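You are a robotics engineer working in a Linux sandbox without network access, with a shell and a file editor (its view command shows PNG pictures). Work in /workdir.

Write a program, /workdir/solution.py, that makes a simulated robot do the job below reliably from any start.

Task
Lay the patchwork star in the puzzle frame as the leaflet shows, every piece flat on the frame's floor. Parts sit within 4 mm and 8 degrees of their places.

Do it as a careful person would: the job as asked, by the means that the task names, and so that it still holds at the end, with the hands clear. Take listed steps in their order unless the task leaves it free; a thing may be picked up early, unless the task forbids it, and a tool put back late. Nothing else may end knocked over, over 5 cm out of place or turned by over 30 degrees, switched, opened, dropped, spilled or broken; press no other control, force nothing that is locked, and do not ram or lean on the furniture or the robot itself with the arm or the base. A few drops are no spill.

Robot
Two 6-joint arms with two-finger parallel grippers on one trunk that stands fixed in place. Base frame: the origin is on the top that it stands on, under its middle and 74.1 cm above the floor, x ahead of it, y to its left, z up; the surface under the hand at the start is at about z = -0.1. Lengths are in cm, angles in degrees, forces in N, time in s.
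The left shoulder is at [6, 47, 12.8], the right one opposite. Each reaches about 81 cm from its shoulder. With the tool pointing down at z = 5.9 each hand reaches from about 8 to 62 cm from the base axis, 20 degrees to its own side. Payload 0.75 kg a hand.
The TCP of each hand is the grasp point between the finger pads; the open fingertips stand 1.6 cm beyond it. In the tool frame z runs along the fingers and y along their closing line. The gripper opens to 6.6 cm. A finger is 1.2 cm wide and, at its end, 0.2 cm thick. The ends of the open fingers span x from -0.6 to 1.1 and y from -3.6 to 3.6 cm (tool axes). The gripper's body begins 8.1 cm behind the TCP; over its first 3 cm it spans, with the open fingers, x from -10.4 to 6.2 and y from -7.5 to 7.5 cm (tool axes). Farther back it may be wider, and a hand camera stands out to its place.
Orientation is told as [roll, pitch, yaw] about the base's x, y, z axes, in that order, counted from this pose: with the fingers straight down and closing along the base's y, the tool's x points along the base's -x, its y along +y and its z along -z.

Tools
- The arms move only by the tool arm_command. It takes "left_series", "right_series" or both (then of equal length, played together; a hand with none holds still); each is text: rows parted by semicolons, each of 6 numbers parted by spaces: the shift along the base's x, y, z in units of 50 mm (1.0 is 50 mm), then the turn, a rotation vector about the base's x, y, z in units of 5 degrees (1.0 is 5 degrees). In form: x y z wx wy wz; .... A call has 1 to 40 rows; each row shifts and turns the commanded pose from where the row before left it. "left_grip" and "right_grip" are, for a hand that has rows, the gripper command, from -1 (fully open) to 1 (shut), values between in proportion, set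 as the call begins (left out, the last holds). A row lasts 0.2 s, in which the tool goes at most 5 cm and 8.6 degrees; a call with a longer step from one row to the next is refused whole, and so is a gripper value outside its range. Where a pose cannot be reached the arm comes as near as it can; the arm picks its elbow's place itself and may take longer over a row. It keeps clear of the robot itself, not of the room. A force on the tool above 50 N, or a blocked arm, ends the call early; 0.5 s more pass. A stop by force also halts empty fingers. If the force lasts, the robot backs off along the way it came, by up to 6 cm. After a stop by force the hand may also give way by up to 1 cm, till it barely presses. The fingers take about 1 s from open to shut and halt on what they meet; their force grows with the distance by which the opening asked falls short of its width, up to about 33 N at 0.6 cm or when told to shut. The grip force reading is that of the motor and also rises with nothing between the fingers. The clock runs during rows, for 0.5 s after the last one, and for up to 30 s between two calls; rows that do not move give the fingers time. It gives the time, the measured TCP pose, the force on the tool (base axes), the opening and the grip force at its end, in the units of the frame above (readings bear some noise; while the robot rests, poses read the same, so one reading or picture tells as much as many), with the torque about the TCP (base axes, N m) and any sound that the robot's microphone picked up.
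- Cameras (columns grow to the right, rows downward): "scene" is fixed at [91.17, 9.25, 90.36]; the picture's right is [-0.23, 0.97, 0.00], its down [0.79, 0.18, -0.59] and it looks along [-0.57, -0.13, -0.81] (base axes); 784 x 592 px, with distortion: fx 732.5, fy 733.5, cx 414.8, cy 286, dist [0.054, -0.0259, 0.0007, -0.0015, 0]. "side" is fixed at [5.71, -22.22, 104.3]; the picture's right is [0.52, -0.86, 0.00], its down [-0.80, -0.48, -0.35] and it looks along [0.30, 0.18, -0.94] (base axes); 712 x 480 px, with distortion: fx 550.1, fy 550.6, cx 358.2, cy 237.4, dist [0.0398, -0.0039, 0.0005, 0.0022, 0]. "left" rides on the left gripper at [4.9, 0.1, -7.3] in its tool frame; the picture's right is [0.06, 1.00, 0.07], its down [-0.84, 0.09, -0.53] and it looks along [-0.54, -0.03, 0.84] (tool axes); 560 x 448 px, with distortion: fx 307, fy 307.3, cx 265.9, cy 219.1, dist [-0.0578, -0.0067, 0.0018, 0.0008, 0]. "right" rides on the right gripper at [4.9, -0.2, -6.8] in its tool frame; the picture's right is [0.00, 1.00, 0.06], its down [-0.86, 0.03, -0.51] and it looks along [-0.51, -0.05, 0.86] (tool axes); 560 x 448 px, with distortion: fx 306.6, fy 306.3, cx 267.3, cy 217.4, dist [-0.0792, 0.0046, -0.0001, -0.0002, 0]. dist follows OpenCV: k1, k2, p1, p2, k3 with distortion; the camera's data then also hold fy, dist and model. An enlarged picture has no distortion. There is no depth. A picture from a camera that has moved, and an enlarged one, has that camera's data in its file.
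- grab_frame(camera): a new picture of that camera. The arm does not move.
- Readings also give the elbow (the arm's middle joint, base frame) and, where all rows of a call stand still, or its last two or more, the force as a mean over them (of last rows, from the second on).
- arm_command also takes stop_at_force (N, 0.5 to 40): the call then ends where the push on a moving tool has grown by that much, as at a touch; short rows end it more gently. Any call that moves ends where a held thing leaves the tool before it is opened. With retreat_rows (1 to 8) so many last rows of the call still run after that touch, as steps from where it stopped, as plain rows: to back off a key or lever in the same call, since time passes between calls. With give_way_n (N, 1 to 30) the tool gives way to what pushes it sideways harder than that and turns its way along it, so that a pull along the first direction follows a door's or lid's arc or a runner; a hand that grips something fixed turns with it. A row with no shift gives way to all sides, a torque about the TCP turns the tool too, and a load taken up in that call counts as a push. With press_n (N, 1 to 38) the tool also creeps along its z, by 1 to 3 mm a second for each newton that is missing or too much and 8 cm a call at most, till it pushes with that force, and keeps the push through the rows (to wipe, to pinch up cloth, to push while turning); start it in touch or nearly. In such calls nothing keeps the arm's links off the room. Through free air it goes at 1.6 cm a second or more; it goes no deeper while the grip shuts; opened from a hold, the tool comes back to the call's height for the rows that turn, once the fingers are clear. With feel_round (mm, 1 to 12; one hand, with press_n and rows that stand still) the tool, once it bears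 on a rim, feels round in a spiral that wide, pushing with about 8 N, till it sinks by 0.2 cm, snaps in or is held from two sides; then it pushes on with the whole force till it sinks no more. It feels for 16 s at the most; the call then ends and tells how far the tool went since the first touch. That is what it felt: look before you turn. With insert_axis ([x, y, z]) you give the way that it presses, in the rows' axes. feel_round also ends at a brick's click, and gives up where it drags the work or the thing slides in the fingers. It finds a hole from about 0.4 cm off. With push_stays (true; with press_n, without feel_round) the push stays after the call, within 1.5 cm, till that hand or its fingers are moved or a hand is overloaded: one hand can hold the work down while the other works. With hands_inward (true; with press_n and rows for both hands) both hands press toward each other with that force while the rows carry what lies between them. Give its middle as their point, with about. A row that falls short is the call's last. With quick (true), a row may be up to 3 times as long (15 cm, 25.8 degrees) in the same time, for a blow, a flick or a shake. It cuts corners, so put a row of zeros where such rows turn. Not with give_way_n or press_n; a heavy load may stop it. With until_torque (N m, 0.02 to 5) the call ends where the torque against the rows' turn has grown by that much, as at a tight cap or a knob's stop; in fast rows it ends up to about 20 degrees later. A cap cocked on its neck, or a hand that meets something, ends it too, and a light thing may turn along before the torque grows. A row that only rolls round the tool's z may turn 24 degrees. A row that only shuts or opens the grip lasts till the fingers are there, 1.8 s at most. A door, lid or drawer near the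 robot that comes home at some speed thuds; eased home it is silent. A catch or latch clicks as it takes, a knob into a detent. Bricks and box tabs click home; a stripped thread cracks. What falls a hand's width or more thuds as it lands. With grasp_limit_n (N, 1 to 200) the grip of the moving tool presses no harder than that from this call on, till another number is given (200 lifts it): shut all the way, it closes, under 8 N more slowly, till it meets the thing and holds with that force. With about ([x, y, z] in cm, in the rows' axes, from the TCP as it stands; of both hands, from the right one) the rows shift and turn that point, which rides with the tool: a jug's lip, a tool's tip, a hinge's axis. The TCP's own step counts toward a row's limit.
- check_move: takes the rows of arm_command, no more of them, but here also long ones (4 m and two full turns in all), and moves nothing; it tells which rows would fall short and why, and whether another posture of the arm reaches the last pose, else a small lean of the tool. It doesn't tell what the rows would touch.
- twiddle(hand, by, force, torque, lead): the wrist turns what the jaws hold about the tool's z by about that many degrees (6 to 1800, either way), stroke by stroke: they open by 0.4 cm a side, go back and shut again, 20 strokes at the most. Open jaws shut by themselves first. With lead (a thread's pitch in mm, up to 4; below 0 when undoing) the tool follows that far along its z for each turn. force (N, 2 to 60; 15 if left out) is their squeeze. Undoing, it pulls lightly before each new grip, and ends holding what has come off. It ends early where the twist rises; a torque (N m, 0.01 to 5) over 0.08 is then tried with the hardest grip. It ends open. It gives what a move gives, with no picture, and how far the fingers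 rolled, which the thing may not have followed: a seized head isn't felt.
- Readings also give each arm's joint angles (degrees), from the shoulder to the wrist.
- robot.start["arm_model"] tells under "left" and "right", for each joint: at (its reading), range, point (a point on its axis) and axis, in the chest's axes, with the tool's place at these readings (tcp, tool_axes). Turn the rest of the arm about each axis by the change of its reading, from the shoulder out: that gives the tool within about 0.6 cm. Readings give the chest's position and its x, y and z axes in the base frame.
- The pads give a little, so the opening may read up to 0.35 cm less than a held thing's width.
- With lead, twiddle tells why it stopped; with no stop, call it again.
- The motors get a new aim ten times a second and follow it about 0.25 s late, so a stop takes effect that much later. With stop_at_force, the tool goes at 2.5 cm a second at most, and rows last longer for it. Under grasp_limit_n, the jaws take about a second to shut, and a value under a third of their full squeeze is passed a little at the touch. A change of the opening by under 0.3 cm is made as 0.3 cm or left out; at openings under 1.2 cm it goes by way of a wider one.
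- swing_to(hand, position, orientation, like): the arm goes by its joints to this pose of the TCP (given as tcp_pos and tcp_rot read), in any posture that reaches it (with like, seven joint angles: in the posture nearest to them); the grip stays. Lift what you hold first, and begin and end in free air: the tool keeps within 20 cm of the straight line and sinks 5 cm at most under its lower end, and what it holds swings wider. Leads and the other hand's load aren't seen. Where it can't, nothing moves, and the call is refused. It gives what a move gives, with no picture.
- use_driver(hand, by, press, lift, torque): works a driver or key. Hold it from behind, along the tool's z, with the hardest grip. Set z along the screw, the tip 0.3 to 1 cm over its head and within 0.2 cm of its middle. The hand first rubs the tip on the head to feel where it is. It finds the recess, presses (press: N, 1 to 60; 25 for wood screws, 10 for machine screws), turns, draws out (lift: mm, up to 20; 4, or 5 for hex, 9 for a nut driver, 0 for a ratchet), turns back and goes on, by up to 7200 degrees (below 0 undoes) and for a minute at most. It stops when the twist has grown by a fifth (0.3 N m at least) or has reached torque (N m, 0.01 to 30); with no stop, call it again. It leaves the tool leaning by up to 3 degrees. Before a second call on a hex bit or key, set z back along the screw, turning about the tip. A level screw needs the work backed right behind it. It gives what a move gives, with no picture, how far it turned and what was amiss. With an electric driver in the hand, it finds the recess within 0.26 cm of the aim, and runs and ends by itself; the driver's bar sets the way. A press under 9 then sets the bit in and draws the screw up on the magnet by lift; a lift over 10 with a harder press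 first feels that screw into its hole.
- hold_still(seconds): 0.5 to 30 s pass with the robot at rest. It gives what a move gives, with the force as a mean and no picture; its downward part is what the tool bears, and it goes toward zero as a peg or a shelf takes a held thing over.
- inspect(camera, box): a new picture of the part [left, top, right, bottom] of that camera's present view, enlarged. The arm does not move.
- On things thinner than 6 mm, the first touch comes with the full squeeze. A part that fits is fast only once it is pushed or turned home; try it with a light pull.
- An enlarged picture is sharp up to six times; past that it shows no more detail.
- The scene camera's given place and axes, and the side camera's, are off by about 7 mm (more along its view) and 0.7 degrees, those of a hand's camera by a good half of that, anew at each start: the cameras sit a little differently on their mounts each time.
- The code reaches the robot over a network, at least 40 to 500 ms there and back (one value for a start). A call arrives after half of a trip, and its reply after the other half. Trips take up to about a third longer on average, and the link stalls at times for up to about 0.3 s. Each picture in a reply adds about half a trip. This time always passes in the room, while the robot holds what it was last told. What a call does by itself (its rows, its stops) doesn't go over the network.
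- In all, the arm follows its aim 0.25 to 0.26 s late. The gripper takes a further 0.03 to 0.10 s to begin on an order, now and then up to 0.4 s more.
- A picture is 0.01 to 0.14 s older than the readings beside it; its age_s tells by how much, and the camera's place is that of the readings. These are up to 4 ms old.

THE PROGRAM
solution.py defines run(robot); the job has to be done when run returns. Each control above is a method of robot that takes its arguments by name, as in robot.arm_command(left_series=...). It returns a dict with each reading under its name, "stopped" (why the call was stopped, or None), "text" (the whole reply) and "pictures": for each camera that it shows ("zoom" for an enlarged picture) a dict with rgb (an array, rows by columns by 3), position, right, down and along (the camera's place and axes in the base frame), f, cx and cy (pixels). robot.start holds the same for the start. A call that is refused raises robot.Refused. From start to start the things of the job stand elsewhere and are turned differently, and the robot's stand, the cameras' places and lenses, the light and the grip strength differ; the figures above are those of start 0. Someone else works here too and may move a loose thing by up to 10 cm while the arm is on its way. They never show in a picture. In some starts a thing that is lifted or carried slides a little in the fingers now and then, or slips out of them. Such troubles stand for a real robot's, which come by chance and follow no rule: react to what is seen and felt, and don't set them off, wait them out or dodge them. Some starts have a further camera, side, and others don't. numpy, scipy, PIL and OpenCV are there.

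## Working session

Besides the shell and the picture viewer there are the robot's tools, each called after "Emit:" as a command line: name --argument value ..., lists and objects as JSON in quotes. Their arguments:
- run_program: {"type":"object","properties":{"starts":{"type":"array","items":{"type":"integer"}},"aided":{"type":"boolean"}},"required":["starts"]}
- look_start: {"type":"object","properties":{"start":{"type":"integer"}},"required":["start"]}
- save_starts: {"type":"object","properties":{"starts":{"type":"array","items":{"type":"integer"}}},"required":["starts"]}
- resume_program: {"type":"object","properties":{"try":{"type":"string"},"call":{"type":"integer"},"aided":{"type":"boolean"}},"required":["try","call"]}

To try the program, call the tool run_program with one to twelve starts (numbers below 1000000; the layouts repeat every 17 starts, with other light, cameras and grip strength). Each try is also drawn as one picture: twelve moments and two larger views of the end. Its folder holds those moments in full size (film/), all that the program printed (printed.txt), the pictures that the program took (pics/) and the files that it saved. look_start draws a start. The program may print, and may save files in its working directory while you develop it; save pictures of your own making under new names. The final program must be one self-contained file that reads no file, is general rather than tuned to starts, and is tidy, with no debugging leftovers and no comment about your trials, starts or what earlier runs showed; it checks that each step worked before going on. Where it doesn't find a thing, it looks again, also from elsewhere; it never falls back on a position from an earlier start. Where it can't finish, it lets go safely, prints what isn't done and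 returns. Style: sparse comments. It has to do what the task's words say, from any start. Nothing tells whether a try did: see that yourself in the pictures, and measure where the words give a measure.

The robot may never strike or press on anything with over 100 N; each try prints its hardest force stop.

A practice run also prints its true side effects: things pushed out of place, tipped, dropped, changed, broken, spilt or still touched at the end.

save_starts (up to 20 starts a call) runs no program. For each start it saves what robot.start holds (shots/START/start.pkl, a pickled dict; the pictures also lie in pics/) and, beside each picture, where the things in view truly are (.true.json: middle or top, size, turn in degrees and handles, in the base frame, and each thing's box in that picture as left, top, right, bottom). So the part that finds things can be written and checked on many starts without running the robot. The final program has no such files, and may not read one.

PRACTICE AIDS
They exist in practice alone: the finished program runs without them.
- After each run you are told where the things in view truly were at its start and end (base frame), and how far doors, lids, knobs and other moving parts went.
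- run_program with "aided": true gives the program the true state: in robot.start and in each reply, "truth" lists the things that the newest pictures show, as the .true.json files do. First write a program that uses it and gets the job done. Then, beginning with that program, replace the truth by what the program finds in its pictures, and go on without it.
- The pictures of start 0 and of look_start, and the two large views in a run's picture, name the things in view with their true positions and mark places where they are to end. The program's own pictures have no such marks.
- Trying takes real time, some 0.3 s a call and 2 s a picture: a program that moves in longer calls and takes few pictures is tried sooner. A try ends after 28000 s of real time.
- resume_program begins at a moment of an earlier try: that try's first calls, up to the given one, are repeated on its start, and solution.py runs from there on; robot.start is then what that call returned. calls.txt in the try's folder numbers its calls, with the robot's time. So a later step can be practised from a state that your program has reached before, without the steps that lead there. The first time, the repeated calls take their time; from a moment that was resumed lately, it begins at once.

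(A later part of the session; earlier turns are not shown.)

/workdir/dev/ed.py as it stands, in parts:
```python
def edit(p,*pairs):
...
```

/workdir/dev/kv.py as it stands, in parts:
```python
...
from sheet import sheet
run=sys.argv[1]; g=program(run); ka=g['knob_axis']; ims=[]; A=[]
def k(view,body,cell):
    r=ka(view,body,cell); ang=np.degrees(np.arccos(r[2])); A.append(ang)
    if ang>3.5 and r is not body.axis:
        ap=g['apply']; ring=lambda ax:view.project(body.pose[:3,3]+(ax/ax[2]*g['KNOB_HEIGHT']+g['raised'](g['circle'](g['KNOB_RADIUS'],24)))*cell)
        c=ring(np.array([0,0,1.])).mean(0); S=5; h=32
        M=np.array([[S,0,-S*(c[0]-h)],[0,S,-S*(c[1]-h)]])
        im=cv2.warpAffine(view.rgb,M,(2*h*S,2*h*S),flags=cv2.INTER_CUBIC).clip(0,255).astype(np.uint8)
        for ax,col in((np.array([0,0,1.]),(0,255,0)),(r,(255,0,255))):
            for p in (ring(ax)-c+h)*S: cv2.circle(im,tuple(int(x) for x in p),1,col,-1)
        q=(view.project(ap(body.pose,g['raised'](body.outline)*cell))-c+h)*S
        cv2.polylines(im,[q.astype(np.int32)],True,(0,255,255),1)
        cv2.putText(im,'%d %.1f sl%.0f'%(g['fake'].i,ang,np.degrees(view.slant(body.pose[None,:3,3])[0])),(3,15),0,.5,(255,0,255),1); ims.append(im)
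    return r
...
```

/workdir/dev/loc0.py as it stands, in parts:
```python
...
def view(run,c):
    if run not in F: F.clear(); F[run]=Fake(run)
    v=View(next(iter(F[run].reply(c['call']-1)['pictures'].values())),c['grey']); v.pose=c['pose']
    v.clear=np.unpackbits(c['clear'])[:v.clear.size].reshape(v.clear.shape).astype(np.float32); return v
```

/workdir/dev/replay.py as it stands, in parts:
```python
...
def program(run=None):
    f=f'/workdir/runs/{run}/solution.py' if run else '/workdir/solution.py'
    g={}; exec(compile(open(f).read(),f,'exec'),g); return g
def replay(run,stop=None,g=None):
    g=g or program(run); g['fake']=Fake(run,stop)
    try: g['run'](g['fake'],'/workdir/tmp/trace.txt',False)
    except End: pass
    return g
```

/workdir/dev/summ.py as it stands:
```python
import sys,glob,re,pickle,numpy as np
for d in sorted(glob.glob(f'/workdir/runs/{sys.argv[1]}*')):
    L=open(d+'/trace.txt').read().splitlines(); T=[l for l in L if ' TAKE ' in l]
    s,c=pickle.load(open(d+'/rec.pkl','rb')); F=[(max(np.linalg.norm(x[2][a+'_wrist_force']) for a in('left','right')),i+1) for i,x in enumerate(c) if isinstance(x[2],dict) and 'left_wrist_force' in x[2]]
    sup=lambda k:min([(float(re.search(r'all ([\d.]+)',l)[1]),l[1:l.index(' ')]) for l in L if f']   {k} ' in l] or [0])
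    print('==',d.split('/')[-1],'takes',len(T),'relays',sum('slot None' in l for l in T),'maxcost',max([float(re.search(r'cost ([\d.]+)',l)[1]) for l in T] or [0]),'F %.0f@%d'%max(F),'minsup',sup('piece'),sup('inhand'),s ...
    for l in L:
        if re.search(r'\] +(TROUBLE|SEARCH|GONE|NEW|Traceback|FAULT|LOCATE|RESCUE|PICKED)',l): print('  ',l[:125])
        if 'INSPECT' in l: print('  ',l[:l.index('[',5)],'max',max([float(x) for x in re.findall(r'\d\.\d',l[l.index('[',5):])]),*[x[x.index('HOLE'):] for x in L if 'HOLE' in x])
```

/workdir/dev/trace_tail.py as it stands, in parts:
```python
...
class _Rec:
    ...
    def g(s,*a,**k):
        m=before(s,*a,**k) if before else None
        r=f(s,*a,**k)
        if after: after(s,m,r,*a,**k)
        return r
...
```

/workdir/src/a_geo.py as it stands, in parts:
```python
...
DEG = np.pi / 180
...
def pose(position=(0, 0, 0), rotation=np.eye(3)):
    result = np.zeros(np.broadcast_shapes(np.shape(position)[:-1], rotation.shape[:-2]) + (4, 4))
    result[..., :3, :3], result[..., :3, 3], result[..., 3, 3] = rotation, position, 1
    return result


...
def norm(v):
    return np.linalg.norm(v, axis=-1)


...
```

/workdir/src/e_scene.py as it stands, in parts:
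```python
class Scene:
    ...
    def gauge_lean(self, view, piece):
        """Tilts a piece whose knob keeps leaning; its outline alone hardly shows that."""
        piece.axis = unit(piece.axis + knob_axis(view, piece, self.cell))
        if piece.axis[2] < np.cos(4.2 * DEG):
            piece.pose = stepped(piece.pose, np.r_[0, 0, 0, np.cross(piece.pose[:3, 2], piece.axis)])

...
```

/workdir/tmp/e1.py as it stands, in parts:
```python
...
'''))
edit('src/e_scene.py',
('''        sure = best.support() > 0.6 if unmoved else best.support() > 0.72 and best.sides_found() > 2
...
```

View /workdir/tmp/a.png

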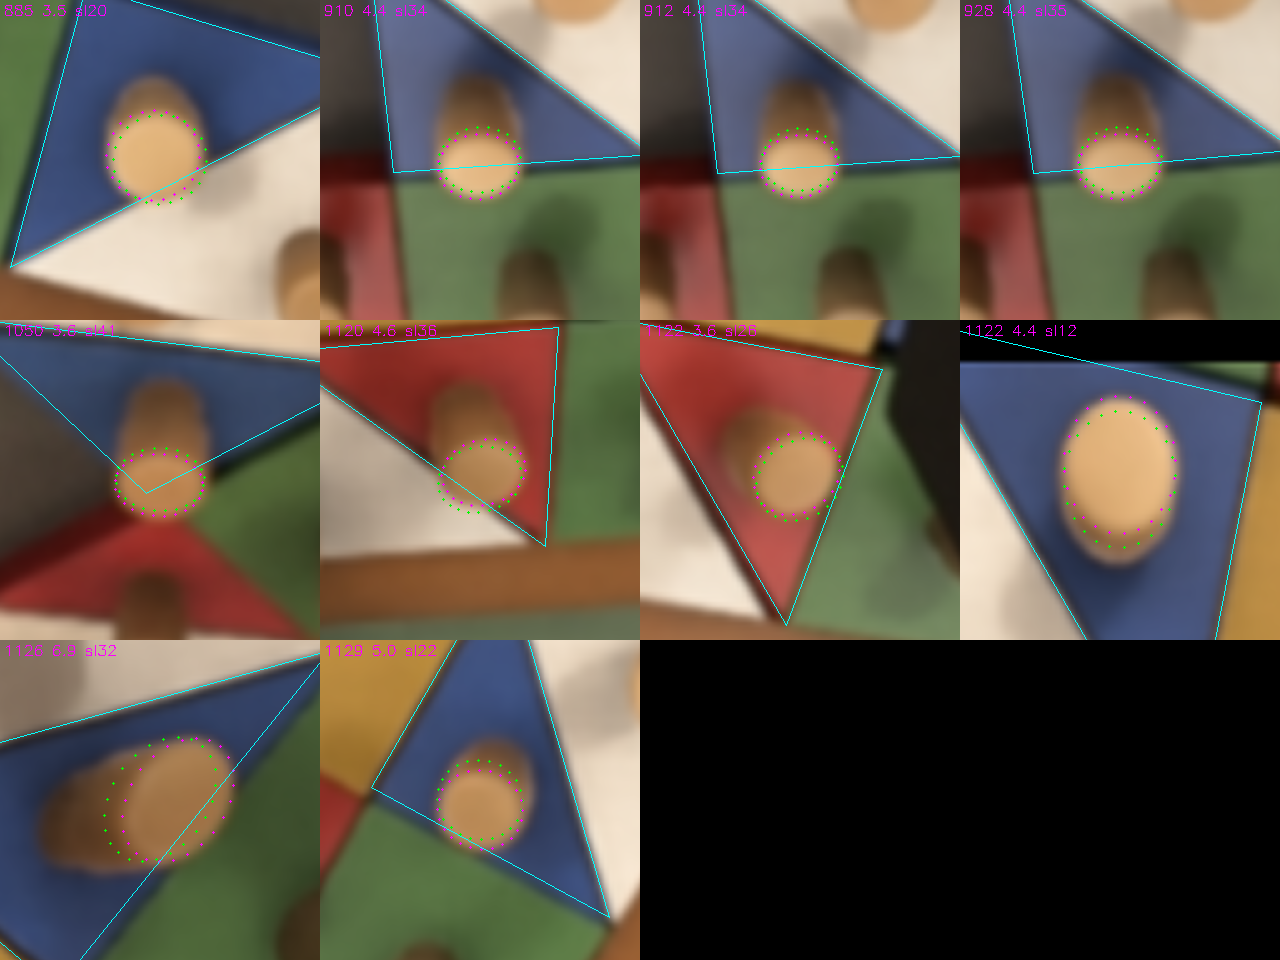

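```bash
cd /workdir/dev && grep -n "_vs\|_tbody\|truth" trace_tail.py | cut -c1-260; sed -n '/^def _vs/,/^def /p' trace_tail.py | cut -c1-260
```

```text
9:        s.r=robot; s.start=robot.start; s.Refused=robot.Refused; s.calls=[]; s.t=0; s.truth=robot.start.get('truth')
17:            if name=='grab_frame': s.truth=r.get('truth')
33:def _tbody(t):
37:def _vs(b):
38:    T=[_tbody(t) for t in _G['rec'].truth or [] if _KIND.get(t['name'])==b.kind]
41:    return 'vs truth %s %.1f tilt %s'%(b.pose[:3,3]-t.pose[:3,3],wrap(yaw_of(b.pose)-yaw_of(t.pose),b.period)/DEG,t.tilt)
def _vs(b):
    T=[_tbody(t) for t in _G['rec'].truth or [] if _KIND.get(t['name'])==b.kind]
    if not T: return ''
    t=min(T,key=lambda t:norm(t.pose[:3,3]-b.pose[:3,3]))
    return 'vs truth %s %.1f tilt %s'%(b.pose[:3,3]-t.pose[:3,3],wrap(yaw_of(b.pose)-yaw_of(t.pose),b.period)/DEG,t.tilt)
exec(open('/workdir/dev/hooks.py').read())
_run=run
def run(robot, out='trace.txt', save=True):
```

```bash
cd /workdir/dev && cat > kb.py <<'EOF'
import sys,pickle
from replay import *
run=sys.argv[1]; g=program(run); ka=g['knob_axis']; R=[]
def k(view,body,cell):
    r=ka(view,body,cell); G=g['_G']; sc=G['job'].scene; T=[g['_tbody'](t) for t in G['rec'].truth or [] if t['name'] in g['_KIND']]
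    F=[t for t in T if t.kind=='frame']; P=[t for t in T if t.kind==body.kind]
    if r is not body.axis and F and P:
        f=F[0].pose; dy=g['wrap'](g['yaw_of'](sc.frame.pose)-g['yaw_of'](f),np.pi/2); Rz=g['about']('z',dy)
        tp=[Rz@(t.pose[:3,3]-f[:3,3])+sc.frame.pose[:3,3] for t in P]; t=min(tp,key=lambda q:np.linalg.norm(q-body.pose[:3,3]))
        e=(body.pose[:3,3]-t)[:2]; d=r[:2]/r[2]*g['KNOB_HEIGHT']*cell; Rl=body.pose[:2,:2]
        ray=(body.pose[:3,3]-view.pose[:3,3]); ray=ray[:2]/-ray[2]
        if np.linalg.norm(e)<0.6: R.append((body.kind,*(e@Rl),*(d@Rl),*(ray@Rl),g['fake'].i))
    return r
g['knob_axis']=k; replay(run,None,g); pickle.dump(R,open(f'../tmp/kb_{run}.pkl','wb'))
EOF
ls ../runs | grep 027 | xargs -P2 -n1 python kb.py >/dev/null; cat > x_.py <<'EOF'
import pickle,glob,numpy as np
np.set_printoptions(precision=2,suppress=True)
for f in sorted(glob.glob('../tmp/kb_*.pkl')):
    R=pickle.load(open(f,'rb'))
    for k in ('blue','red','white','green','yellow'):
        A=np.array([r[1:] for r in R if r[0]==k]); 
        if not len(A): continue
        e,d=A[:,:2]*10,A[:,2:4]*10
        print(f[-11:-4],k.ljust(6),len(A),'mean',e.mean(0),(e+d).mean(0),'rms',np.array([np.sqrt(((e+w*d)**2).sum(1).mean()) for w in(0,.3,.5,.7,1)]),'max',np.array([np.linalg.norm(e+w*d,axis=1).max() for w in(0,.5,1)]))
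EOF
python x_.py
```

```text
start22 blue   49 mean [-0.15 -0.09] [-0.34 -0.33] rms [0.79 0.75 0.74 0.76 0.81] max [2.53 1.86 1.66]
start22 red    61 mean [0.13 0.23] [0.08 0.01] rms [0.83 0.76 0.74 0.73 0.76] max [2.48 2.47 2.47]
start22 white  86 mean [ 0.29 -0.06] [0.33 0.04] rms [0.75 0.76 0.77 0.78 0.81] max [1.5  1.48 1.59]
start22 green  38 mean [0.23 0.05] [0.2  0.07] rms [0.77 0.75 0.75 0.75 0.76] max [1.65 1.54 1.5 ]
start22 yellow 3 mean [-0.03  0.25] [-0.12  0.59] rms [0.29 0.39 0.45 0.53 0.64] max [0.45 0.58 0.72]
start29 blue   31 mean [-0.17  0.14] [-0.12 -0.32] rms [0.87 0.71 0.65 0.62 0.66] max [2.2  2.37 2.54]
start29 red    49 mean [0.52 0.17] [0.43 0.18] rms [0.83 0.77 0.74 0.73 0.73] max [1.6  1.36 1.61]
start29 white  74 mean [ 0.35 -0.2 ] [ 0.43 -0.17] rms [0.71 0.71 0.71 0.73 0.76] max [1.44 1.33 1.4 ]
start29 green  49 mean [-0.07 -0.01] [-0.05  0.09] rms [0.8  0.81 0.83 0.85 0.89] max [1.54 1.64 1.74]
start29 yellow 6 mean [ 0.32 -0.31] [ 0.24 -0.34] rms [0.45 0.44 0.44 0.44 0.45] max [0.56 0.56 0.56]
start33 blue   20 mean [0.05 0.54] [-0.01  0.36] rms [0.94 0.8  0.73 0.68 0.64] max [2.06 1.45 1.08]
start33 red    49 mean [-0.27 -0.01] [-0.4  -0.26] rms [0.57 0.53 0.54 0.58 0.66] max [1.34 1.22 1.22]
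start33 white  73 mean [-0.12  0.3 ] [-0.13  0.42] rms [0.69 0.72 0.76 0.79 0.86] max [1.43 1.7  2.18]
start33 green  38 mean [ 0.23 -0.17] [ 0.19 -0.12] rms [0.68 0.67 0.67 0.68 0.69] max [1.38 1.27 1.28]
start33 yellow 3 mean [-0.2  -0.13] [-0.19 -0.13] rms [0.24 0.24 0.24 0.24 0.24] max [0.29 0.29 0.28]
start36 blue   52 mean [0.34 0.86] [0.05 0.45] rms [1.07 0.93 0.86 0.8  0.75] max [1.94 1.44 1.3 ]
start36 red    62 mean [-0.44 -0.07] [-0.64 -0.17] rms [0.8  0.83 0.86 0.91 0.99] max [1.44 1.6  2.5 ]
start36 white  83 mean [-0.49  0.3 ] [-0.5   0.46] rms [0.79 0.79 0.8  0.82 0.86] max [1.62 1.53 1.83]
start36 green  35 mean [-0.39  0.43] [-0.37  0.58] rms [0.86 0.87 0.88 0.9  0.94] max [2.12 2.03 1.97]
start36 yellow 5 mean [-0.18  0.34] [-0.13  0.28] rms [0.41 0.37 0.36 0.34 0.33] max [0.51 0.42 0.4 ]
start39 blue   40 mean [0.33 0.11] [ 0.25 -0.2 ] rms [1.14 1.07 1.03 1.   0.98] max [1.73 1.55 1.47]
start39 red    43 mean [-0.41  0.11] [-0.31 -0.06] rms [0.76 0.74 0.74 0.76 0.81] max [1.62 1.5  1.5 ]
start39 white  62 mean [0.01 0.16] [0.08 0.24] rms [0.79 0.8  0.81 0.82 0.85] max [1.59 1.6  1.6 ]
start39 green  38 mean [-0.08  0.28] [-0.17  0.44] rms [0.67 0.71 0.74 0.78 0.85] max [1.18 1.25 1.56]
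start39 yellow 5 mean [-0.57  0.14] [-0.67  0.04] rms [0.61 0.62 0.64 0.66 0.69] max [0.69 0.73 0.85]
start41 blue   37 mean [ 0.13 -0.25] [-0.06 -0.42] rms [0.68 0.64 0.64 0.66 0.72] max [1.56 1.52 1.65]
start41 red    48 mean [0.47 0.35] [0.22 0.34] rms [0.98 0.93 0.9  0.88 0.87] max [1.85 1.64 1.62]
start41 white  66 mean [ 0.25 -0.06] [0.29 0.03] rms [0.78 0.78 0.79 0.81 0.84] max [1.63 1.68 1.76]
start41 green  35 mean [0.22 0.14] [0.31 0.16] rms [0.96 0.98 0.99 1.01 1.04] max [1.57 1.61 1.72]
start41 yellow 6 mean [-0.27  0.18] [-0.15  0.35] rms [0.35 0.37 0.39 0.42 0.47] max [0.51 0.52 0.67]
```

```bash
cd /workdir/dev && cat > e_.py <<'EOF'
from ed import edit
edit('src/e_scene.py', ("if piece.axis[2] < np.cos(4.2 * DEG):", 'if piece.axis[2] < np.cos((5.7 if piece.kind in ("red", "blue") else 4.2) * DEG):'))
EOF
python e_.py; cd ..; sed -i '/_hook(Arm,.relax./d' dev/hooks.py; dev/build.sh dev
```

```text
1962 solution.py
```

Emit:
run_program --starts '[50,51,52,53,54,55,56,57,58,59,60,61]'

```text
start 50: the program ran to its end; ended at 1696 s after 912 calls; force stops 0; side effects: none; picture: runs/028_start50/film.png
truly, at the start (base frame, cm): puzzle frame middle [37.1, -4.1, 1.0], turned 17.0 degrees; large square middle [40.5, -32.6, 1.8], turned -121.0 degrees; red triangle middle [27.5, 35.7, 1.8], turned -47.0 degrees; red triangle middle [37.0, 24.1, 1.8], turned -163.0 degrees; red triangle middle [42.9, 16.4, 1.8], turned -88.0 degrees; red triangle middle [36.4, 18.9, 1.8], turned -17.0 degrees; blue triangle middle [28.5, 18.6, 1.8], turned 26.0 degrees; blue triangle middle [37.0, 31.0, 1.8], turned -175.0 degrees; blue triangle middle [44.0, 26.0, 1.8], turned -60.0 degrees; blue triangle middle [44.0, -43.2, 1.8], turned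 -145.0 degrees; large triangle middle [21.1, -35.4, 1.8], turned 108.0 degrees; large triangle middle [25.2, -48.7, 1.8], turned 1.0 degrees; large triangle middle [29.9, -31.3, 1.8], turned 66.0 degrees; large triangle middle [30.0, -47.2, 1.8], turned 144.0 degrees; small square middle [12.3, 16.4, 1.3], turned 60.0 degrees; small square middle [37.5, -45.6, 1.8], turned 32.0 degrees
truly, at the end (base frame, cm): puzzle frame middle [36.8, -3.5, 1.0], turned 17.0 degrees; large square middle [36.8, -3.5, 2.6], turned -163.0 degrees; red triangle middle [40.6, -9.1, 2.6], turned -164.0 degrees; red triangle middle [31.2, -7.3, 2.6], turned 107.0 degrees; red triangle middle [42.3, 0.4, 2.6], turned -74.0 degrees; red triangle middle [32.8, 2.0, 2.6], turned 16.0 degrees; blue triangle middle [37.1, 3.3, 2.6], turned 107.0 degrees; blue triangle middle [30.0, -3.3, 2.6], turned -163.0 degrees; blue triangle middle [43.6, -3.8, 2.6], turned 16.0 degrees; blue triangle middle [36.4, -10.3, 2.6], turned -73.0 degrees; large triangle middle [28.6, -5.9, 2.6], turned 152.0 degrees; large triangle middle [44.9, -1.1, 2.6], turned -28.0 degrees; large triangle middle [34.3, 4.6, 2.6], turned 62.0 degrees; large triangle middle [39.1, -11.7, 2.6], turned -118.0 degrees; small square middle [28.8, 0.8, 2.6], turned 17.0 degrees; small square middle [32.4, -11.5, 2.6], turned 17.0 degrees
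The star is laid.

start 51: the program ran to its end; ended at 1529 s after 783 calls; force stops 0; side effects: none; picture: runs/028_start51/film.png
truly, at the start (base frame, cm): puzzle frame middle [35.3, 1.4, 1.0], turned -97.0 degrees; large square middle [45.9, -27.2, 1.7], turned 55.0 degrees; red triangle middle [40.6, 36.1, 1.7], turned -97.0 degrees; red triangle middle [39.1, 30.1, 1.7], turned 160.0 degrees; red triangle middle [50.5, 20.5, 1.7], turned -95.0 degrees; red triangle middle [41.1, -40.2, 1.7], turned -83.0 degrees; blue triangle middle [30.4, 21.7, 1.7], turned 140.0 degrees; blue triangle middle [30.3, 37.2, 1.7], turned -35.0 degrees; blue triangle middle [47.7, 28.2, 1.7], turned -120.0 degrees; blue triangle middle [49.8, -35.1, 1.7], turned -115.0 degrees; large triangle middle [29.6, -21.4, 1.7], turned 141.0 degrees; large triangle middle [14.2, -23.8, 1.2], turned -40.0 degrees; large triangle middle [34.6, -24.4, 1.7], turned 76.0 degrees; large triangle middle [34.1, -37.1, 1.7], turned 175.0 degrees; small square middle [14.3, 24.9, 1.2], turned 13.0 degrees; small square middle [42.1, 20.6, 1.7], turned -153.0 degrees
truly, at the end (base frame, cm): puzzle frame middle [35.0, 1.5, 1.0], turned -97.0 degrees; large square middle [34.8, 1.4, 2.5], turned 173.0 degrees; red triangle middle [33.6, 8.0, 2.5], turned -7.0 degrees; red triangle middle [28.5, 0.2, 2.5], turned 83.0 degrees; red triangle middle [41.5, 2.6, 2.5], turned -97.0 degrees; red triangle middle [36.2, -5.0, 2.5], turned 173.0 degrees; blue triangle middle [37.9, 7.4, 2.5], turned 83.0 degrees; blue triangle middle [40.9, -1.5, 2.5], turned -9.0 degrees; blue triangle middle [29.0, 4.5, 2.5], turned 173.0 degrees; blue triangle middle [32.0, -4.5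, 2.5], turned -97.0 degrees; large triangle middle [26.7, 2.7, 2.5], turned 128.0 degrees; large triangle middle [33.9, -6.8, 2.5], turned -142.0 degrees; large triangle middle [35.9, 9.8, 2.5], turned 38.0 degrees; large triangle middle [43.3, 0.4, 2.5], turned -52.0 degrees; small square middle [27.9, -4.0, 2.5], turned -7.0 degrees; small square middle [42.0, 6.9, 2.5], turned 173.0 degrees
The star is laid.

start 52: the program ran to its end; ended at 1733 s after 959 calls; force stops 0; side effects: none; picture: runs/028_start52/film.png
truly, at the start (base frame, cm): puzzle frame middle [41.1, 4.3, 0.4], turned 107.0 degrees; large square middle [47.8, -20.0, 1.2], turned 6.0 degrees; red triangle middle [27.5, 25.2, 1.2], turned 170.0 degrees; red triangle middle [35.0, 36.1, 1.2], turned 71.0 degrees; red triangle middle [45.6, 26.0, 1.2], turned 171.0 degrees; red triangle middle [48.9, -33.7, 1.2], turned 78.0 degrees; blue triangle middle [21.6, 41.1, 1.2], turned 31.0 degrees; blue triangle middle [35.7, 43.1, 1.2], turned -92.0 degrees; blue triangle middle [42.3, 35.3, 1.2], turned -123.0 degrees; blue triangle middle [34.0, 29.0, 1.2], turned 43.0 degrees; large triangle middle [30.9, -18.5, 1.2], turned -58.0 degrees; large triangle middle [29.4, -34.3, 1.2], turned 160.0 degrees; large triangle middle [36.5, -20.8, 1.2], turned -38.0 degrees; large triangle middle [35.9, -33.1, 1.2], turned 152.0 degrees; small square middle [26.0, 33.1, 1.2], turned -179.0 degrees; small square middle [43.0, -34.8, 1.2], turned 167.0 degrees
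truly, at the end (base frame, cm): puzzle frame middle [40.7, 4.6, 0.4], turned 108.0 degrees; large square middle [40.6, 4.6, 2.0], turned 17.0 degrees; red triangle middle [35.2, 0.6, 2.0], turned 108.0 degrees; red triangle middle [36.6, 10.1, 2.0], turned 17.0 degrees; red triangle middle [46.2, 8.6, 2.0], turned -72.0 degrees; red triangle middle [44.7, -0.9, 2.0], turned -162.0 degrees; blue triangle middle [40.9, 11.4, 2.0], turned 108.0 degrees; blue triangle middle [40.5, -2.2, 2.0], turned -73.0 degrees; blue triangle middle [33.9, 4.7, 2.0], turned -162.0 degrees; blue triangle middle [47.5, 4.4, 2.0], turned 18.0 degrees; large triangle middle [43.3, -3.5, 2.0], turned -117.0 degrees; large triangle middle [48.8, 7.2, 2.0], turned -27.0 degrees; large triangle middle [38.0, 12.7, 2.0], turned 63.0 degrees; large triangle middle [32.6, 2.1, 2.0], turned 153.0 degrees; small square middle [32.7, 8.8, 2.0], turned -162.0 degrees; small square middle [36.5, -3.4, 2.0], turned -163.0 degrees
The star is laid.

start 53: the program ran to its end; ended at 1607 s after 821 calls; force stops 0; side effects: none; picture: runs/028_start53/film.png
truly, at the start (base frame, cm): puzzle frame middle [32.8, -2.3, 0.8], turned -85.0 degrees; large square middle [44.2, -30.2, 1.6], turned 94.0 degrees; red triangle middle [26.3, 20.1, 1.6], turned -95.0 degrees; red triangle middle [44.5, 28.8, 1.6], turned -171.0 degrees; red triangle middle [46.7, 18.8, 1.6], turned -171.0 degrees; red triangle middle [47.8, -45.3, 1.6], turned 99.0 degrees; blue triangle middle [27.8, 35.8, 1.6], turned -16.0 degrees; blue triangle middle [33.8, 36.7, 1.6], turned -171.0 degrees; blue triangle middle [35.9, 25.5, 1.6], turned 135.0 degrees; blue triangle middle [47.8, -38.7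, 1.6], turned -78.0 degrees; large triangle middle [26.7, -31.4, 1.6], turned 122.0 degrees; large triangle middle [25.2, -41.8, 1.6], turned 143.0 degrees; large triangle middle [37.1, -28.7, 1.6], turned -47.0 degrees; large triangle middle [36.1, -42.6, 1.6], turned -40.0 degrees; small square middle [26.3, 27.5, 1.6], turned -40.0 degrees; small square middle [38.5, 17.1, 1.6], turned 27.0 degrees
truly, at the end (base frame, cm): puzzle frame middle [32.5, -1.6, 0.8], turned -86.0 degrees; large square middle [32.4, -1.7, 2.7], turned 94.0 degrees; red triangle middle [29.4, 5.5, 2.7], turned 4.0 degrees; red triangle middle [25.3, -4.8, 2.7], turned 94.0 degrees; red triangle middle [39.6, 1.2, 2.7], turned -86.0 degrees; red triangle middle [35.6, -8.7, 2.7], turned -176.0 degrees; blue triangle middle [40.0, -3.7, 2.7], turned 4.0 degrees; blue triangle middle [24.9, 0.3, 2.7], turned -177.0 degrees; blue triangle middle [34.3, 5.9, 2.7], turned 93.0 degrees; blue triangle middle [30.5, -9.2, 2.7], turned -86.0 degrees; large triangle middle [31.6, 8.1, 2.7], turned 49.0 degrees; large triangle middle [22.8, -2.4, 2.7], turned 139.0 degrees; large triangle middle [33.2, -11.3, 2.7], turned -130.0 degrees; large triangle middle [42.2, -1.0, 2.7], turned -41.0 degrees; small square middle [24.6, 5.1, 2.7], turned 4.0 degrees; small square middle [39.3, 6.2, 2.7], turned 4.0 degrees
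The star is laid.

start 54: the program ran to its end; ended at 929 s after 329 calls; force stops 0; side effects: none; picture: runs/028_start54/film.png
truly, at the start (base frame, cm): puzzle frame middle [26.4, 1.2, 0.3], turned -151.0 degrees; large square middle [41.6, -21.0, 1.1], turned 91.0 degrees; blue triangle middle [44.3, 19.7, 1.1], turned -85.0 degrees; blue triangle middle [36.4, 37.2, 1.1], turned 91.0 degrees; blue triangle middle [44.9, 27.1, 1.1], turned 116.0 degrees; blue triangle middle [44.0, -31.4, 1.1], turned -126.0 degrees; red triangle middle [28.9, 40.2, 1.1], turned 159.0 degrees; red triangle middle [28.9, 25.3, 1.1], turned 76.0 degrees; red triangle middle [38.0, 31.8, 1.1], turned 0.0 degrees; red triangle middle [42.4, -37.2, 1.1], turned 86.0 degrees; large triangle middle [22.4, -25.2, 1.1], turned 164.0 degrees; large triangle middle [12.0, -32.1, 0.6], turned 132.0 degrees; large triangle middle [29.9, -21.9, 1.1], turned 127.0 degrees; large triangle middle [32.5, -36.9, 1.1], turned -76.0 degrees; small square middle [28.4, 31.8, 1.1], turned -165.0 degrees; small square middle [35.7, 24.6, 1.1], turned 68.0 degrees
truly, at the end (base frame, cm): puzzle frame middle [26.3, 1.0, 0.3], turned -151.0 degrees; large square middle [41.6, -21.0, 1.1], turned 91.0 degrees; blue triangle middle [44.4, 19.6, 1.1], turned -84.0 degrees; blue triangle middle [36.5, 37.2, 1.1], turned 91.0 degrees; blue triangle middle [45.0, 27.0, 1.1], turned 116.0 degrees; blue triangle middle [44.0, -31.4, 1.1], turned -126.0 degrees; red triangle middle [29.0, 40.1, 1.1], turned 159.0 degrees; red triangle middle [29.0, 25.2, 1.1], turned 76.0 degrees; red triangle middle [38.1, 31.7, 1.1], turned 0.0 degrees; red triangle middle [42.4, -37.2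, 1.1], turned 86.0 degrees; large triangle middle [22.4, -25.2, 1.1], turned 164.0 degrees; large triangle middle [12.0, -32.1, 0.6], turned 132.0 degrees; large triangle middle [29.9, -21.9, 1.1], turned 127.0 degrees; large triangle middle [32.5, -36.9, 1.1], turned -76.0 degrees; small square middle [29.2, 31.8, 1.1], turned -166.0 degrees; small square middle [35.9, 24.2, 1.1], turned 68.0 degrees
Not finished: the fingers did not get round the knob. Pieces not in place: {'green': 3, 'white': 4, 'blue': 4, 'red': 4, 'yellow': 1}.

start 55: the program ran to its end; ended at 1544 s after 811 calls; force stops 0; side effects: none; picture: runs/028_start55/film.png
truly, at the start (base frame, cm): puzzle frame middle [35.9, 0.0, 0.7], turned -86.0 degrees; large square middle [43.6, -23.1, 1.5], turned 81.0 degrees; red triangle middle [23.4, 34.7, 1.5], turned -57.0 degrees; red triangle middle [47.7, -34.6, 1.5], turned -76.0 degrees; red triangle middle [43.2, 19.3, 1.5], turned -131.0 degrees; red triangle middle [48.8, -37.2, 1.5], turned 110.0 degrees; blue triangle middle [28.5, 20.1, 1.5], turned 4.0 degrees; blue triangle middle [33.7, 39.2, 1.5], turned 11.0 degrees; blue triangle middle [34.0, 31.8, 1.5], turned 44.0 degrees; blue triangle middle [42.0, 31.3, 1.5], turned 41.0 degrees; large triangle middle [13.3, -21.1, 1.0], turned 144.0 degrees; large triangle middle [26.2, -40.3, 1.5], turned 144.0 degrees; large triangle middle [36.3, -25.9, 1.5], turned -43.0 degrees; large triangle middle [34.0, -40.2, 1.5], turned -170.0 degrees; small square middle [10.2, 12.9, 1.0], turned -70.0 degrees; small square middle [32.4, 22.8, 1.5], turned 59.0 degrees
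truly, at the end (base frame, cm): puzzle frame middle [34.9, 0.1, 0.7], turned -86.0 degrees; large square middle [34.8, 0.0, 2.3], turned 94.0 degrees; red triangle middle [32.1, 6.5, 2.3], turned 4.0 degrees; red triangle middle [37.7, -6.4, 2.3], turned -175.0 degrees; red triangle middle [41.4, 2.8, 2.3], turned -87.0 degrees; red triangle middle [28.4, -2.6, 2.3], turned 94.0 degrees; blue triangle middle [33.1, -6.7, 2.3], turned -85.0 degrees; blue triangle middle [41.7, -1.7, 2.3], turned 5.0 degrees; blue triangle middle [28.1, 1.8, 2.3], turned -176.0 degrees; blue triangle middle [36.7, 6.9, 2.3], turned 94.0 degrees; large triangle middle [34.1, 8.9, 2.3], turned 49.0 degrees; large triangle middle [26.1, -0.6, 2.3], turned 139.0 degrees; large triangle middle [43.7, 0.8, 2.3], turned -41.0 degrees; large triangle middle [35.7, -8.7, 2.3], turned -130.0 degrees; small square middle [28.8, -7.0, 2.3], turned -85.0 degrees; small square middle [27.8, 6.2, 2.3], turned 94.0 degrees
The star is laid.

start 56: the program ran to its end; ended at 1505 s after 825 calls; force stops 0; side effects: none; picture: runs/028_start56/film.png
truly, at the start (base frame, cm): puzzle frame middle [35.2, -15.5, 0.9], turned -90.0 degrees; large square middle [38.5, -38.7, 1.7], turned 172.0 degrees; red triangle middle [34.1, 23.8, 1.7], turned -169.0 degrees; red triangle middle [39.7, 15.9, 1.7], turned 131.0 degrees; red triangle middle [31.4, 9.8, 1.7], turned 72.0 degrees; red triangle middle [41.1, -53.5, 1.7], turned 81.0 degrees; blue triangle middle [16.9, 5.0, 1.2], turned -35.0 degrees; blue triangle middle [38.8, 24.1, 1.7], turned 134.0 degrees; blue triangle middle [46.2, 15.2, 1.7], turned 144.0 degrees; blue triangle middle [40.7, -49.3, 1.7], turned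 -128.0 degrees; large triangle middle [13.0, -30.5, 1.2], turned -51.0 degrees; large triangle middle [19.8, -52.8, 1.7], turned 153.0 degrees; large triangle middle [25.8, -36.7, 1.7], turned 55.0 degrees; large triangle middle [25.6, -51.9, 1.7], turned 114.0 degrees; small square middle [44.6, 4.7, 1.7], turned 114.0 degrees; small square middle [37.5, 7.8, 1.7], turned 22.0 degrees
truly, at the end (base frame, cm): puzzle frame middle [35.0, -15.1, 0.9], turned -90.0 degrees; large square middle [35.0, -15.0, 2.6], turned 180.0 degrees; red triangle middle [41.7, -12.8, 2.6], turned -90.0 degrees; red triangle middle [32.8, -8.4, 2.6], turned 0.0 degrees; red triangle middle [28.2, -17.5, 2.6], turned 90.0 degrees; red triangle middle [37.2, -21.9, 2.6], turned -179.0 degrees; blue triangle middle [41.7, -17.5, 2.6], turned 0.0 degrees; blue triangle middle [28.3, -12.8, 2.6], turned -180.0 degrees; blue triangle middle [37.3, -8.4, 2.6], turned 90.0 degrees; blue triangle middle [32.6, -21.9, 2.6], turned -90.0 degrees; large triangle middle [43.9, -15.0, 2.6], turned -45.0 degrees; large triangle middle [34.9, -24.1, 2.6], turned -135.0 degrees; large triangle middle [35.0, -6.2, 2.6], turned 45.0 degrees; large triangle middle [26.0, -15.2, 2.6], turned 135.0 degrees; small square middle [41.7, -21.9, 2.6], turned 90.0 degrees; small square middle [41.7, -8.4, 2.6], turned 0.0 degrees
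The star is laid.

start 57: the program ran to its end; ended at 919 s after 441 calls; force stops 0; side effects: none; picture: runs/028_start57/film.png
truly, at the start (base frame, cm): puzzle frame middle [36.7, -7.5, 0.3], turned -79.0 degrees; large square middle [38.8, -32.4, 1.0], turned -146.0 degrees; red triangle middle [15.3, 20.1, 0.6], turned 82.0 degrees; red triangle middle [44.7, 16.3, 1.0], turned 94.0 degrees; red triangle middle [39.3, 33.1, 1.0], turned -170.0 degrees; red triangle middle [38.6, -47.7, 1.0], turned 98.0 degrees; blue triangle middle [29.1, 16.8, 1.0], turned 77.0 degrees; blue triangle middle [38.2, 26.4, 1.0], turned -81.0 degrees; blue triangle middle [45.1, 22.8, 1.0], turned 20.0 degrees; blue triangle middle [40.6, -42.7, 1.0], turned 173.0 degrees; large triangle middle [24.3, -29.9, 1.0], turned -32.0 degrees; large triangle middle [22.1, -42.2, 1.0], turned -65.0 degrees; large triangle middle [28.4, -30.1, 1.0], turned 164.0 degrees; large triangle middle [27.2, -40.0, 1.0], turned 96.0 degrees; small square middle [30.4, 23.2, 1.0], turned 177.0 degrees; small square middle [38.9, 16.5, 1.0], turned 52.0 degrees
truly, at the end (base frame, cm): puzzle frame middle [36.6, -7.4, 0.3], turned -80.0 degrees; large square middle [38.8, -32.4, 1.0], turned -146.0 degrees; red triangle middle [15.3, 20.1, 0.6], turned 82.0 degrees; red triangle middle [44.7, 16.3, 1.0], turned 94.0 degrees; red triangle middle [39.3, 33.1, 1.0], turned -170.0 degrees; red triangle middle [38.6, -47.7, 1.0], turned 98.0 degrees; blue triangle middle [29.1, 16.8, 1.0], turned 77.0 degrees; blue triangle middle [38.2, 26.4, 1.0], turned -81.0 degrees; blue triangle middle [45.1, 22.8, 1.0], turned 20.0 degrees; blue triangle middle [40.6,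 -42.7, 1.0], turned 173.0 degrees; large triangle middle [24.0, -30.0, 1.0], turned -32.0 degrees; large triangle middle [22.1, -42.2, 1.0], turned -65.0 degrees; large triangle middle [27.9, -8.9, 1.9], turned 145.0 degrees; large triangle middle [26.9, -40.0, 1.0], turned 95.0 degrees; small square middle [44.3, -12.7, 1.9], turned 100.0 degrees; small square middle [28.9, -2.0, 1.9], turned 10.0 degrees
Not finished: the fingers did not get round the knob. Pieces not in place: {'white': 3, 'red': 4, 'blue': 4, 'yellow': 1}.

start 58: the program ran to its end; ended at 1663 s after 792 calls; force stops 0; side effects: none; picture: runs/028_start58/film.png
truly, at the start (base frame, cm): puzzle frame middle [25.9, 6.8, 0.5], turned 8.0 degrees; large square middle [43.8, -24.5, 1.2], turned 66.0 degrees; red triangle middle [39.8, 28.3, 1.2], turned 25.0 degrees; red triangle middle [39.4, 35.7, 1.2], turned 177.0 degrees; red triangle middle [33.0, 45.8, 1.2], turned 45.0 degrees; red triangle middle [36.4, -38.3, 1.2], turned 67.0 degrees; blue triangle middle [26.5, 44.3, 1.2], turned 100.0 degrees; blue triangle middle [25.1, 29.3, 1.2], turned -177.0 degrees; blue triangle middle [31.7, -34.7, 1.2], turned -176.0 degrees; blue triangle middle [32.6, 36.3, 1.2], turned 117.0 degrees; large triangle middle [27.2, -16.4, 1.2], turned -28.0 degrees; large triangle middle [20.1, -26.8, 1.2], turned 143.0 degrees; large triangle middle [32.0, -20.0, 1.2], turned 114.0 degrees; large triangle middle [26.2, -29.4, 1.2], turned 113.0 degrees; small square middle [27.2, 36.0, 1.2], turned -96.0 degrees; small square middle [33.0, 30.2, 1.2], turned 22.0 degrees
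truly, at the end (base frame, cm): puzzle frame middle [25.6, 6.2, 0.5], turned 9.0 degrees; large square middle [25.6, 6.1, 2.1], turned 100.0 degrees; red triangle middle [31.8, 9.6, 2.1], turned -81.0 degrees; red triangle middle [29.0, 0.1, 2.1], turned -171.0 degrees; red triangle middle [22.3, 12.3, 2.1], turned 10.0 degrees; red triangle middle [19.5, 3.1, 2.1], turned 100.0 degrees; blue triangle middle [26.8, 13.1, 2.1], turned 99.0 degrees; blue triangle middle [18.8, 7.3, 2.1], turned -170.0 degrees; blue triangle middle [24.5, -0.7, 2.1], turned -81.0 degrees; blue triangle middle [32.4, 5.1, 2.1], turned 10.0 degrees; large triangle middle [34.2, 7.6, 2.1], turned -36.0 degrees; large triangle middle [17.0, 4.8, 2.1], turned 145.0 degrees; large triangle middle [27.0, -2.4, 2.1], turned -126.0 degrees; large triangle middle [24.2, 14.8, 2.1], turned 54.0 degrees; small square middle [18.1, 11.6, 2.1], turned -81.0 degrees; small square middle [31.0, 13.8, 2.1], turned 9.0 degrees
The star is laid.

start 59: the program ran to its end; ended at 1823 s after 943 calls; force stops 0; side effects: none; picture: runs/028_start59/film.png
truly, at the start (base frame, cm): puzzle frame middle [37.0, 8.6, 1.1], turned -94.0 degrees; large square middle [44.6, -18.7, 1.9], turned 91.0 degrees; red triangle middle [25.5, 27.5, 1.9], turned 87.0 degrees; red triangle middle [35.9, 34.6, 1.9], turned -159.0 degrees; red triangle middle [43.5, 30.1, 1.9], turned -6.0 degrees; red triangle middle [48.2, -35.4, 1.9], turned 85.0 degrees; blue triangle middle [26.6, 47.5, 1.9], turned 42.0 degrees; blue triangle middle [36.6, 46.0, 1.9], turned -158.0 degrees; blue triangle middle [44.0, 35.4, 1.9], turned -23.0 degrees; blue triangle middle [48.1, -30.0, 1.9], turned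 -128.0 degrees; large triangle middle [15.9, -17.0, 1.4], turned -12.0 degrees; large triangle middle [10.4, -28.2, 1.4], turned -4.0 degrees; large triangle middle [36.5, -20.5, 1.9], turned -42.0 degrees; large triangle middle [32.8, -31.7, 1.9], turned -174.0 degrees; small square middle [26.1, 38.4, 1.9], turned 83.0 degrees; small square middle [34.3, 30.5, 1.9], turned 177.0 degrees
truly, at the end (base frame, cm): puzzle frame middle [37.1, 8.2, 1.1], turned -94.0 degrees; large square middle [37.1, 8.1, 2.9], turned 175.0 degrees; red triangle middle [39.0, 0.7, 2.9], turned 176.0 degrees; red triangle middle [44.5, 10.1, 2.9], turned -94.0 degrees; red triangle middle [35.3, 15.5, 2.9], turned -4.0 degrees; red triangle middle [29.7, 6.3, 2.9], turned 85.0 degrees; blue triangle middle [40.0, 15.2, 2.9], turned 85.0 degrees; blue triangle middle [30.1, 11.2, 2.9], turned 176.0 degrees; blue triangle middle [44.1, 5.2, 2.9], turned -4.0 degrees; blue triangle middle [34.2, 1.1, 2.9], turned -94.0 degrees; large triangle middle [37.8, 17.7, 2.9], turned 41.0 degrees; large triangle middle [46.6, 7.4, 2.9], turned -49.0 degrees; large triangle middle [36.4, -1.4, 2.9], turned -139.0 degrees; large triangle middle [27.5, 8.8, 2.9], turned 131.0 degrees; small square middle [30.4, 15.9, 2.9], turned 86.0 degrees; small square middle [44.7, 14.8, 2.9], turned 176.0 degrees
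The star is laid.

start 60: the program ran to its end; ended at 1666 s after 875 calls; force stops 0; side effects: none; picture: runs/028_start60/film.png
truly, at the start (base frame, cm): puzzle frame middle [36.7, 5.5, 0.7], turned -88.0 degrees; large square middle [40.7, -19.3, 1.5], turned 122.0 degrees; red triangle middle [16.5, 24.9, 1.1], turned -124.0 degrees; red triangle middle [36.0, 43.8, 1.5], turned -89.0 degrees; red triangle middle [30.7, 27.5, 1.5], turned 2.0 degrees; red triangle middle [46.1, 33.6, 1.5], turned -120.0 degrees; blue triangle middle [38.5, 36.3, 1.5], turned 158.0 degrees; blue triangle middle [47.6, 26.0, 1.5], turned -27.0 degrees; blue triangle middle [44.4, -28.2, 1.5], turned -98.0 degrees; blue triangle middle [42.4, -34.9, 1.5], turned 106.0 degrees; large triangle middle [9.1, -31.3, 1.1], turned -160.0 degrees; large triangle middle [26.7, -33.6, 1.5], turned -49.0 degrees; large triangle middle [28.4, -16.1, 1.5], turned 75.0 degrees; large triangle middle [33.4, -30.2, 1.5], turned -50.0 degrees; small square middle [28.5, 35.0, 1.5], turned 173.0 degrees; small square middle [38.7, 23.6, 1.5], turned 0.0 degrees
truly, at the end (base frame, cm): puzzle frame middle [35.8, 6.0, 0.7], turned -89.0 degrees; large square middle [35.8, 5.9, 2.6], turned 91.0 degrees; red triangle middle [28.6, 3.5, 2.6], turned 90.0 degrees; red triangle middle [43.0, 8.7, 2.6], turned -89.0 degrees; red triangle middle [33.3, 13.2, 2.6], turned 1.0 degrees; red triangle middle [38.3, -1.1, 2.6], turned -179.0 degrees; blue triangle middle [28.5, 8.3, 2.6], turned -179.0 degrees; blue triangle middle [38.1, 13.3, 2.6], turned 92.0 degrees; blue triangle middle [33.5, -1.2, 2.6], turned -88.0 degrees; blue triangle middle [43.0, 3.7,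 2.6], turned 2.0 degrees; large triangle middle [26.2, 5.9, 2.6], turned 136.0 degrees; large triangle middle [45.3, 6.3, 2.6], turned -44.0 degrees; large triangle middle [35.6, 15.6, 2.6], turned 46.0 degrees; large triangle middle [35.9, -3.5, 2.6], turned -134.0 degrees; small square middle [28.4, 13.1, 2.6], turned -179.0 degrees; small square middle [28.7, -1.3, 2.6], turned 1.0 degrees
The star is laid.

start 61: the program ran to its end; ended at 1825 s after 898 calls; force stops 0; side effects: none; picture: runs/028_start61/film.png
truly, at the start (base frame, cm): puzzle frame middle [35.6, -5.2, 1.1], turned -100.0 degrees; large square middle [40.5, -28.5, 1.9], turned 98.0 degrees; red triangle middle [42.0, 24.1, 1.9], turned 126.0 degrees; red triangle middle [36.8, 24.4, 1.9], turned 86.0 degrees; red triangle middle [27.0, 35.0, 1.9], turned -106.0 degrees; red triangle middle [40.6, -46.3, 1.9], turned 98.0 degrees; blue triangle middle [16.4, 11.8, 1.4], turned -87.0 degrees; blue triangle middle [33.0, 32.9, 1.9], turned 149.0 degrees; blue triangle middle [46.4, 16.9, 1.9], turned -22.0 degrees; blue triangle middle [43.9, -39.8, 1.9], turned -123.0 degrees; large triangle middle [8.8, -19.4, 1.4], turned 58.0 degrees; large triangle middle [8.7, -30.6, 1.4], turned 167.0 degrees; large triangle middle [31.0, -30.1, 1.9], turned -11.0 degrees; large triangle middle [25.3, -42.3, 1.9], turned 26.0 degrees; small square middle [27.7, 25.6, 1.9], turned -139.0 degrees; small square middle [33.8, 16.4, 1.9], turned 108.0 degrees
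truly, at the end (base frame, cm): puzzle frame middle [35.6, -4.4, 1.1], turned -101.0 degrees; large square middle [35.6, -4.5, 2.8], turned 79.0 degrees; red triangle middle [34.6, 3.0, 2.8], turned -11.0 degrees; red triangle middle [28.1, -5.5, 2.8], turned 79.0 degrees; red triangle middle [43.0, -3.4, 2.8], turned -101.0 degrees; red triangle middle [36.6, -11.8, 2.8], turned 169.0 degrees; blue triangle middle [31.8, -11.0, 2.8], turned -102.0 degrees; blue triangle middle [29.1, -0.7, 2.8], turned 169.0 degrees; blue triangle middle [39.1, 2.1, 2.8], turned 79.0 degrees; blue triangle middle [42.0, -8.3, 2.8], turned -11.0 degrees; large triangle middle [26.3, -2.4, 2.8], turned 124.0 degrees; large triangle middle [33.7, -13.7, 2.8], turned -146.0 degrees; large triangle middle [44.8, -6.4, 2.8], turned -56.0 degrees; large triangle middle [37.2, 4.8, 2.8], turned 34.0 degrees; small square middle [27.3, -10.0, 2.8], turned -102.0 degrees; small square middle [30.0, 3.9, 2.8], turned 79.0 degrees
The star is laid.
```

```bash
cd /workdir && python dev/summ.py 028 | cut -c1-170 | grep -v "LOCATE\|INSPECT True" | head -60
```

```text
== 028_start50 takes 25 relays 1 maxcost 2.54 F 7@638 minsup (0.82, '861') (0.91, '293') (0.95, '899') first red pieces 17 [912 1696s] real 2263 cpu 57 pics 177
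== 028_start51 takes 22 relays 0 maxcost 1.74 F 9@419 minsup (0.79, '712') (0.74, '472') (0.91, '314') first red pieces 15 [783 1529s] real 1981 cpu 45 pics 162
   [58 165s] SEARCH green [14.39 24.92  1.02]
   [60 171s]   NEW green (14.38 24.79 0.81 y14 t0.0)
   [149 333s]   NEW yellow (45.58 -27.42 1.14 y55 t0.3)
   [212 444s] TROUBLE the piece is not where it was
   [220 470s]   GONE green (14.33 24.61 0.82 y13 t0.0)
   [220 470s]   NEW green (17.55 19.63 0.71 y12 t0.0)
   [739 1424s]   GONE yellow (45.59 -27.43 1.33 y55 t0.4)
   [739 1424s] SEARCH yellow [ 45.59 -27.43   1.33]
   [743 1432s]   NEW yellow (45.52 -27.47 1.15 y55 t0.3)
== 028_start52 takes 26 relays 2 maxcost 2.75 F 8@333 minsup (0.82, '682') (0.95, '273') (0.93, '564') first red pieces 17 [959 1733s] real 2232 cpu 55 pics 179
   [398 723s] TROUBLE the piece is not where it was
   [406 749s]   GONE white (22.92 -5.06 0.36 y40 t0.0)
   [406 749s]   NEW white (19.83 1.89 0.25 y40 t0.0)
== 028_start53 takes 21 relays 0 maxcost 1.62 F 8@490 minsup (0.98, '747') (0.8, '403') (0.96, '235') first red pieces 17 [821 1607s] real 2074 cpu 46 pics 156
== 028_start54 takes 9 relays 0 maxcost 1.85 F 19@324 minsup (0.95, '258') (1.0, '137') (0.0, '106') first blue pieces 17 [329 929s] real 1093 cpu 57 pics 112
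   [67 214s] TROUBLE the fingers did not get round the knob
   [98 297s] TROUBLE the fingers did not get round the knob
   [163 459s] TROUBLE the fingers did not get round the knob
   [197 557s] TROUBLE the fingers did not get round the knob
   [230 653s] TROUBLE the fingers did not get round the knob
   [260 739s] TROUBLE the fingers did not get round the knob
   [294 828s] TROUBLE the fingers did not get round the knob
   [324 915s] TROUBLE the fingers did not get round the knob
== 028_start55 takes 22 relays 0 maxcost 1.71 F 8@194 minsup (0.83, '401') (0.77, '419') (0.88, '350') first red pieces 17 [811 1544s] real 2010 cpu 47 pics 159
   [63 169s] TROUBLE the piece is not where it was
   [143 328s]   GONE green (32.95 23.25 0.80 y58 t0.1)
   [143 328s]   NEW green (38.38 22.04 0.99 y61 t0.2)
== 028_start56 takes 21 relays 3 maxcost 2.75 F 11@498 minsup (0.96, '798') (0.93, '452') (0.91, '227') first red pieces 17 [825 1505s] real 1987 cpu 43 pics 157
== 028_start57 takes 13 relays 1 maxcost 2.7 F 10@198 minsup (0.92, '154') (0.94, '89') (0.0, '306') first red pieces 17 [441 919s] real 1121 cpu 41 pics 107
   [66 180s] TROUBLE the piece is not where it was
   [181 378s]   NEW green (29.47 28.75 0.68 y-3 t0.2)
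   [181 378s]   GONE green (30.28 23.30 0.54 y-3 t0.1)
   [293 576s] TROUBLE the fingers did not get round the knob
   [308 614s] SEARCH white [ 20.93 -41.55   0.58]
   [310 622s]   NEW white (21.03 -41.60 0.59 y-64 t0.1)
   [323 644s] TROUBLE the fingers did not get round the knob
   [338 678s] SEARCH white [ 28.6  -40.74   0.56]
   [340 685s]   NEW white (28.30 -40.86 0.51 y96 t0.0)
   [350 711s] TROUBLE the fingers did not get round the knob
   [365 745s] SEARCH white [ 23.14 -30.13   0.6 ]
   [367 752s]   NEW white (22.97 -30.25 0.57 y-32 t0.0)
   [380 777s] TROUBLE the fingers did not get round the knob
   [395 815s] SEARCH white [ 28.33 -40.79   0.55]
   [397 822s]   NEW white (28.30 -40.83 0.53 y96 t0.0)
   [408 842s] TROUBLE the fingers did not get round the knob
   [423 879s] SEARCH white [ 22.94 -30.1    0.61]
   [425 886s]   NEW white (22.82 -30.22 0.67 y-32 t0.0)
   [435 906s] TROUBLE the fingers did not get round the knob
== 028_start58 takes 20 relays 0 maxcost 2.21 F 8@363 minsup (0.81, '669') (0.87, '745') (0.91, '111') first red pieces 17 [792 1662s] real 2128 cpu 49 pics 153
   [776 1588s]   GONE yellow (25.84 6.16 1.89 y100 t1.4)
   [776 1588s] SEARCH yellow [25.84  6.16  1.89]
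   [778 1596s]   NEW yellow (25.87 6.19 1.66 y10 t0.0)
== 028_start59 takes 25 relays 2 maxcost 2.67 F 9@276 minsup (0.96, '476') (0.85, '848') (0.9, '481') first red pieces 17 [943 1823s] real 2325 cpu 47 pics 172
   [572 1111s]   NEW white (29.57 8.96 2.37 y131 t0.0)
   [572 1111s]   GONE white (29.54 8.99 2.37 y131 t0.0)
== 028_start60 takes 24 relays 2 maxcost 2.74 F 8@294 minsup (0.89, '413') (0.87, '704') (0.9, '418') first red pieces 17 [875 1666s] real 2180 cpu 48 pics 170
== 028_start61 takes 25 relays 0 maxcost 1.64 F 8@817 minsup (0.82, '284') (0.91, '780') (0.88, '577') first red pieces 17 [898 1825s] real 2322 cpu 49 pics 174
   [196 430s] TROUBLE the piece is not where it was
```

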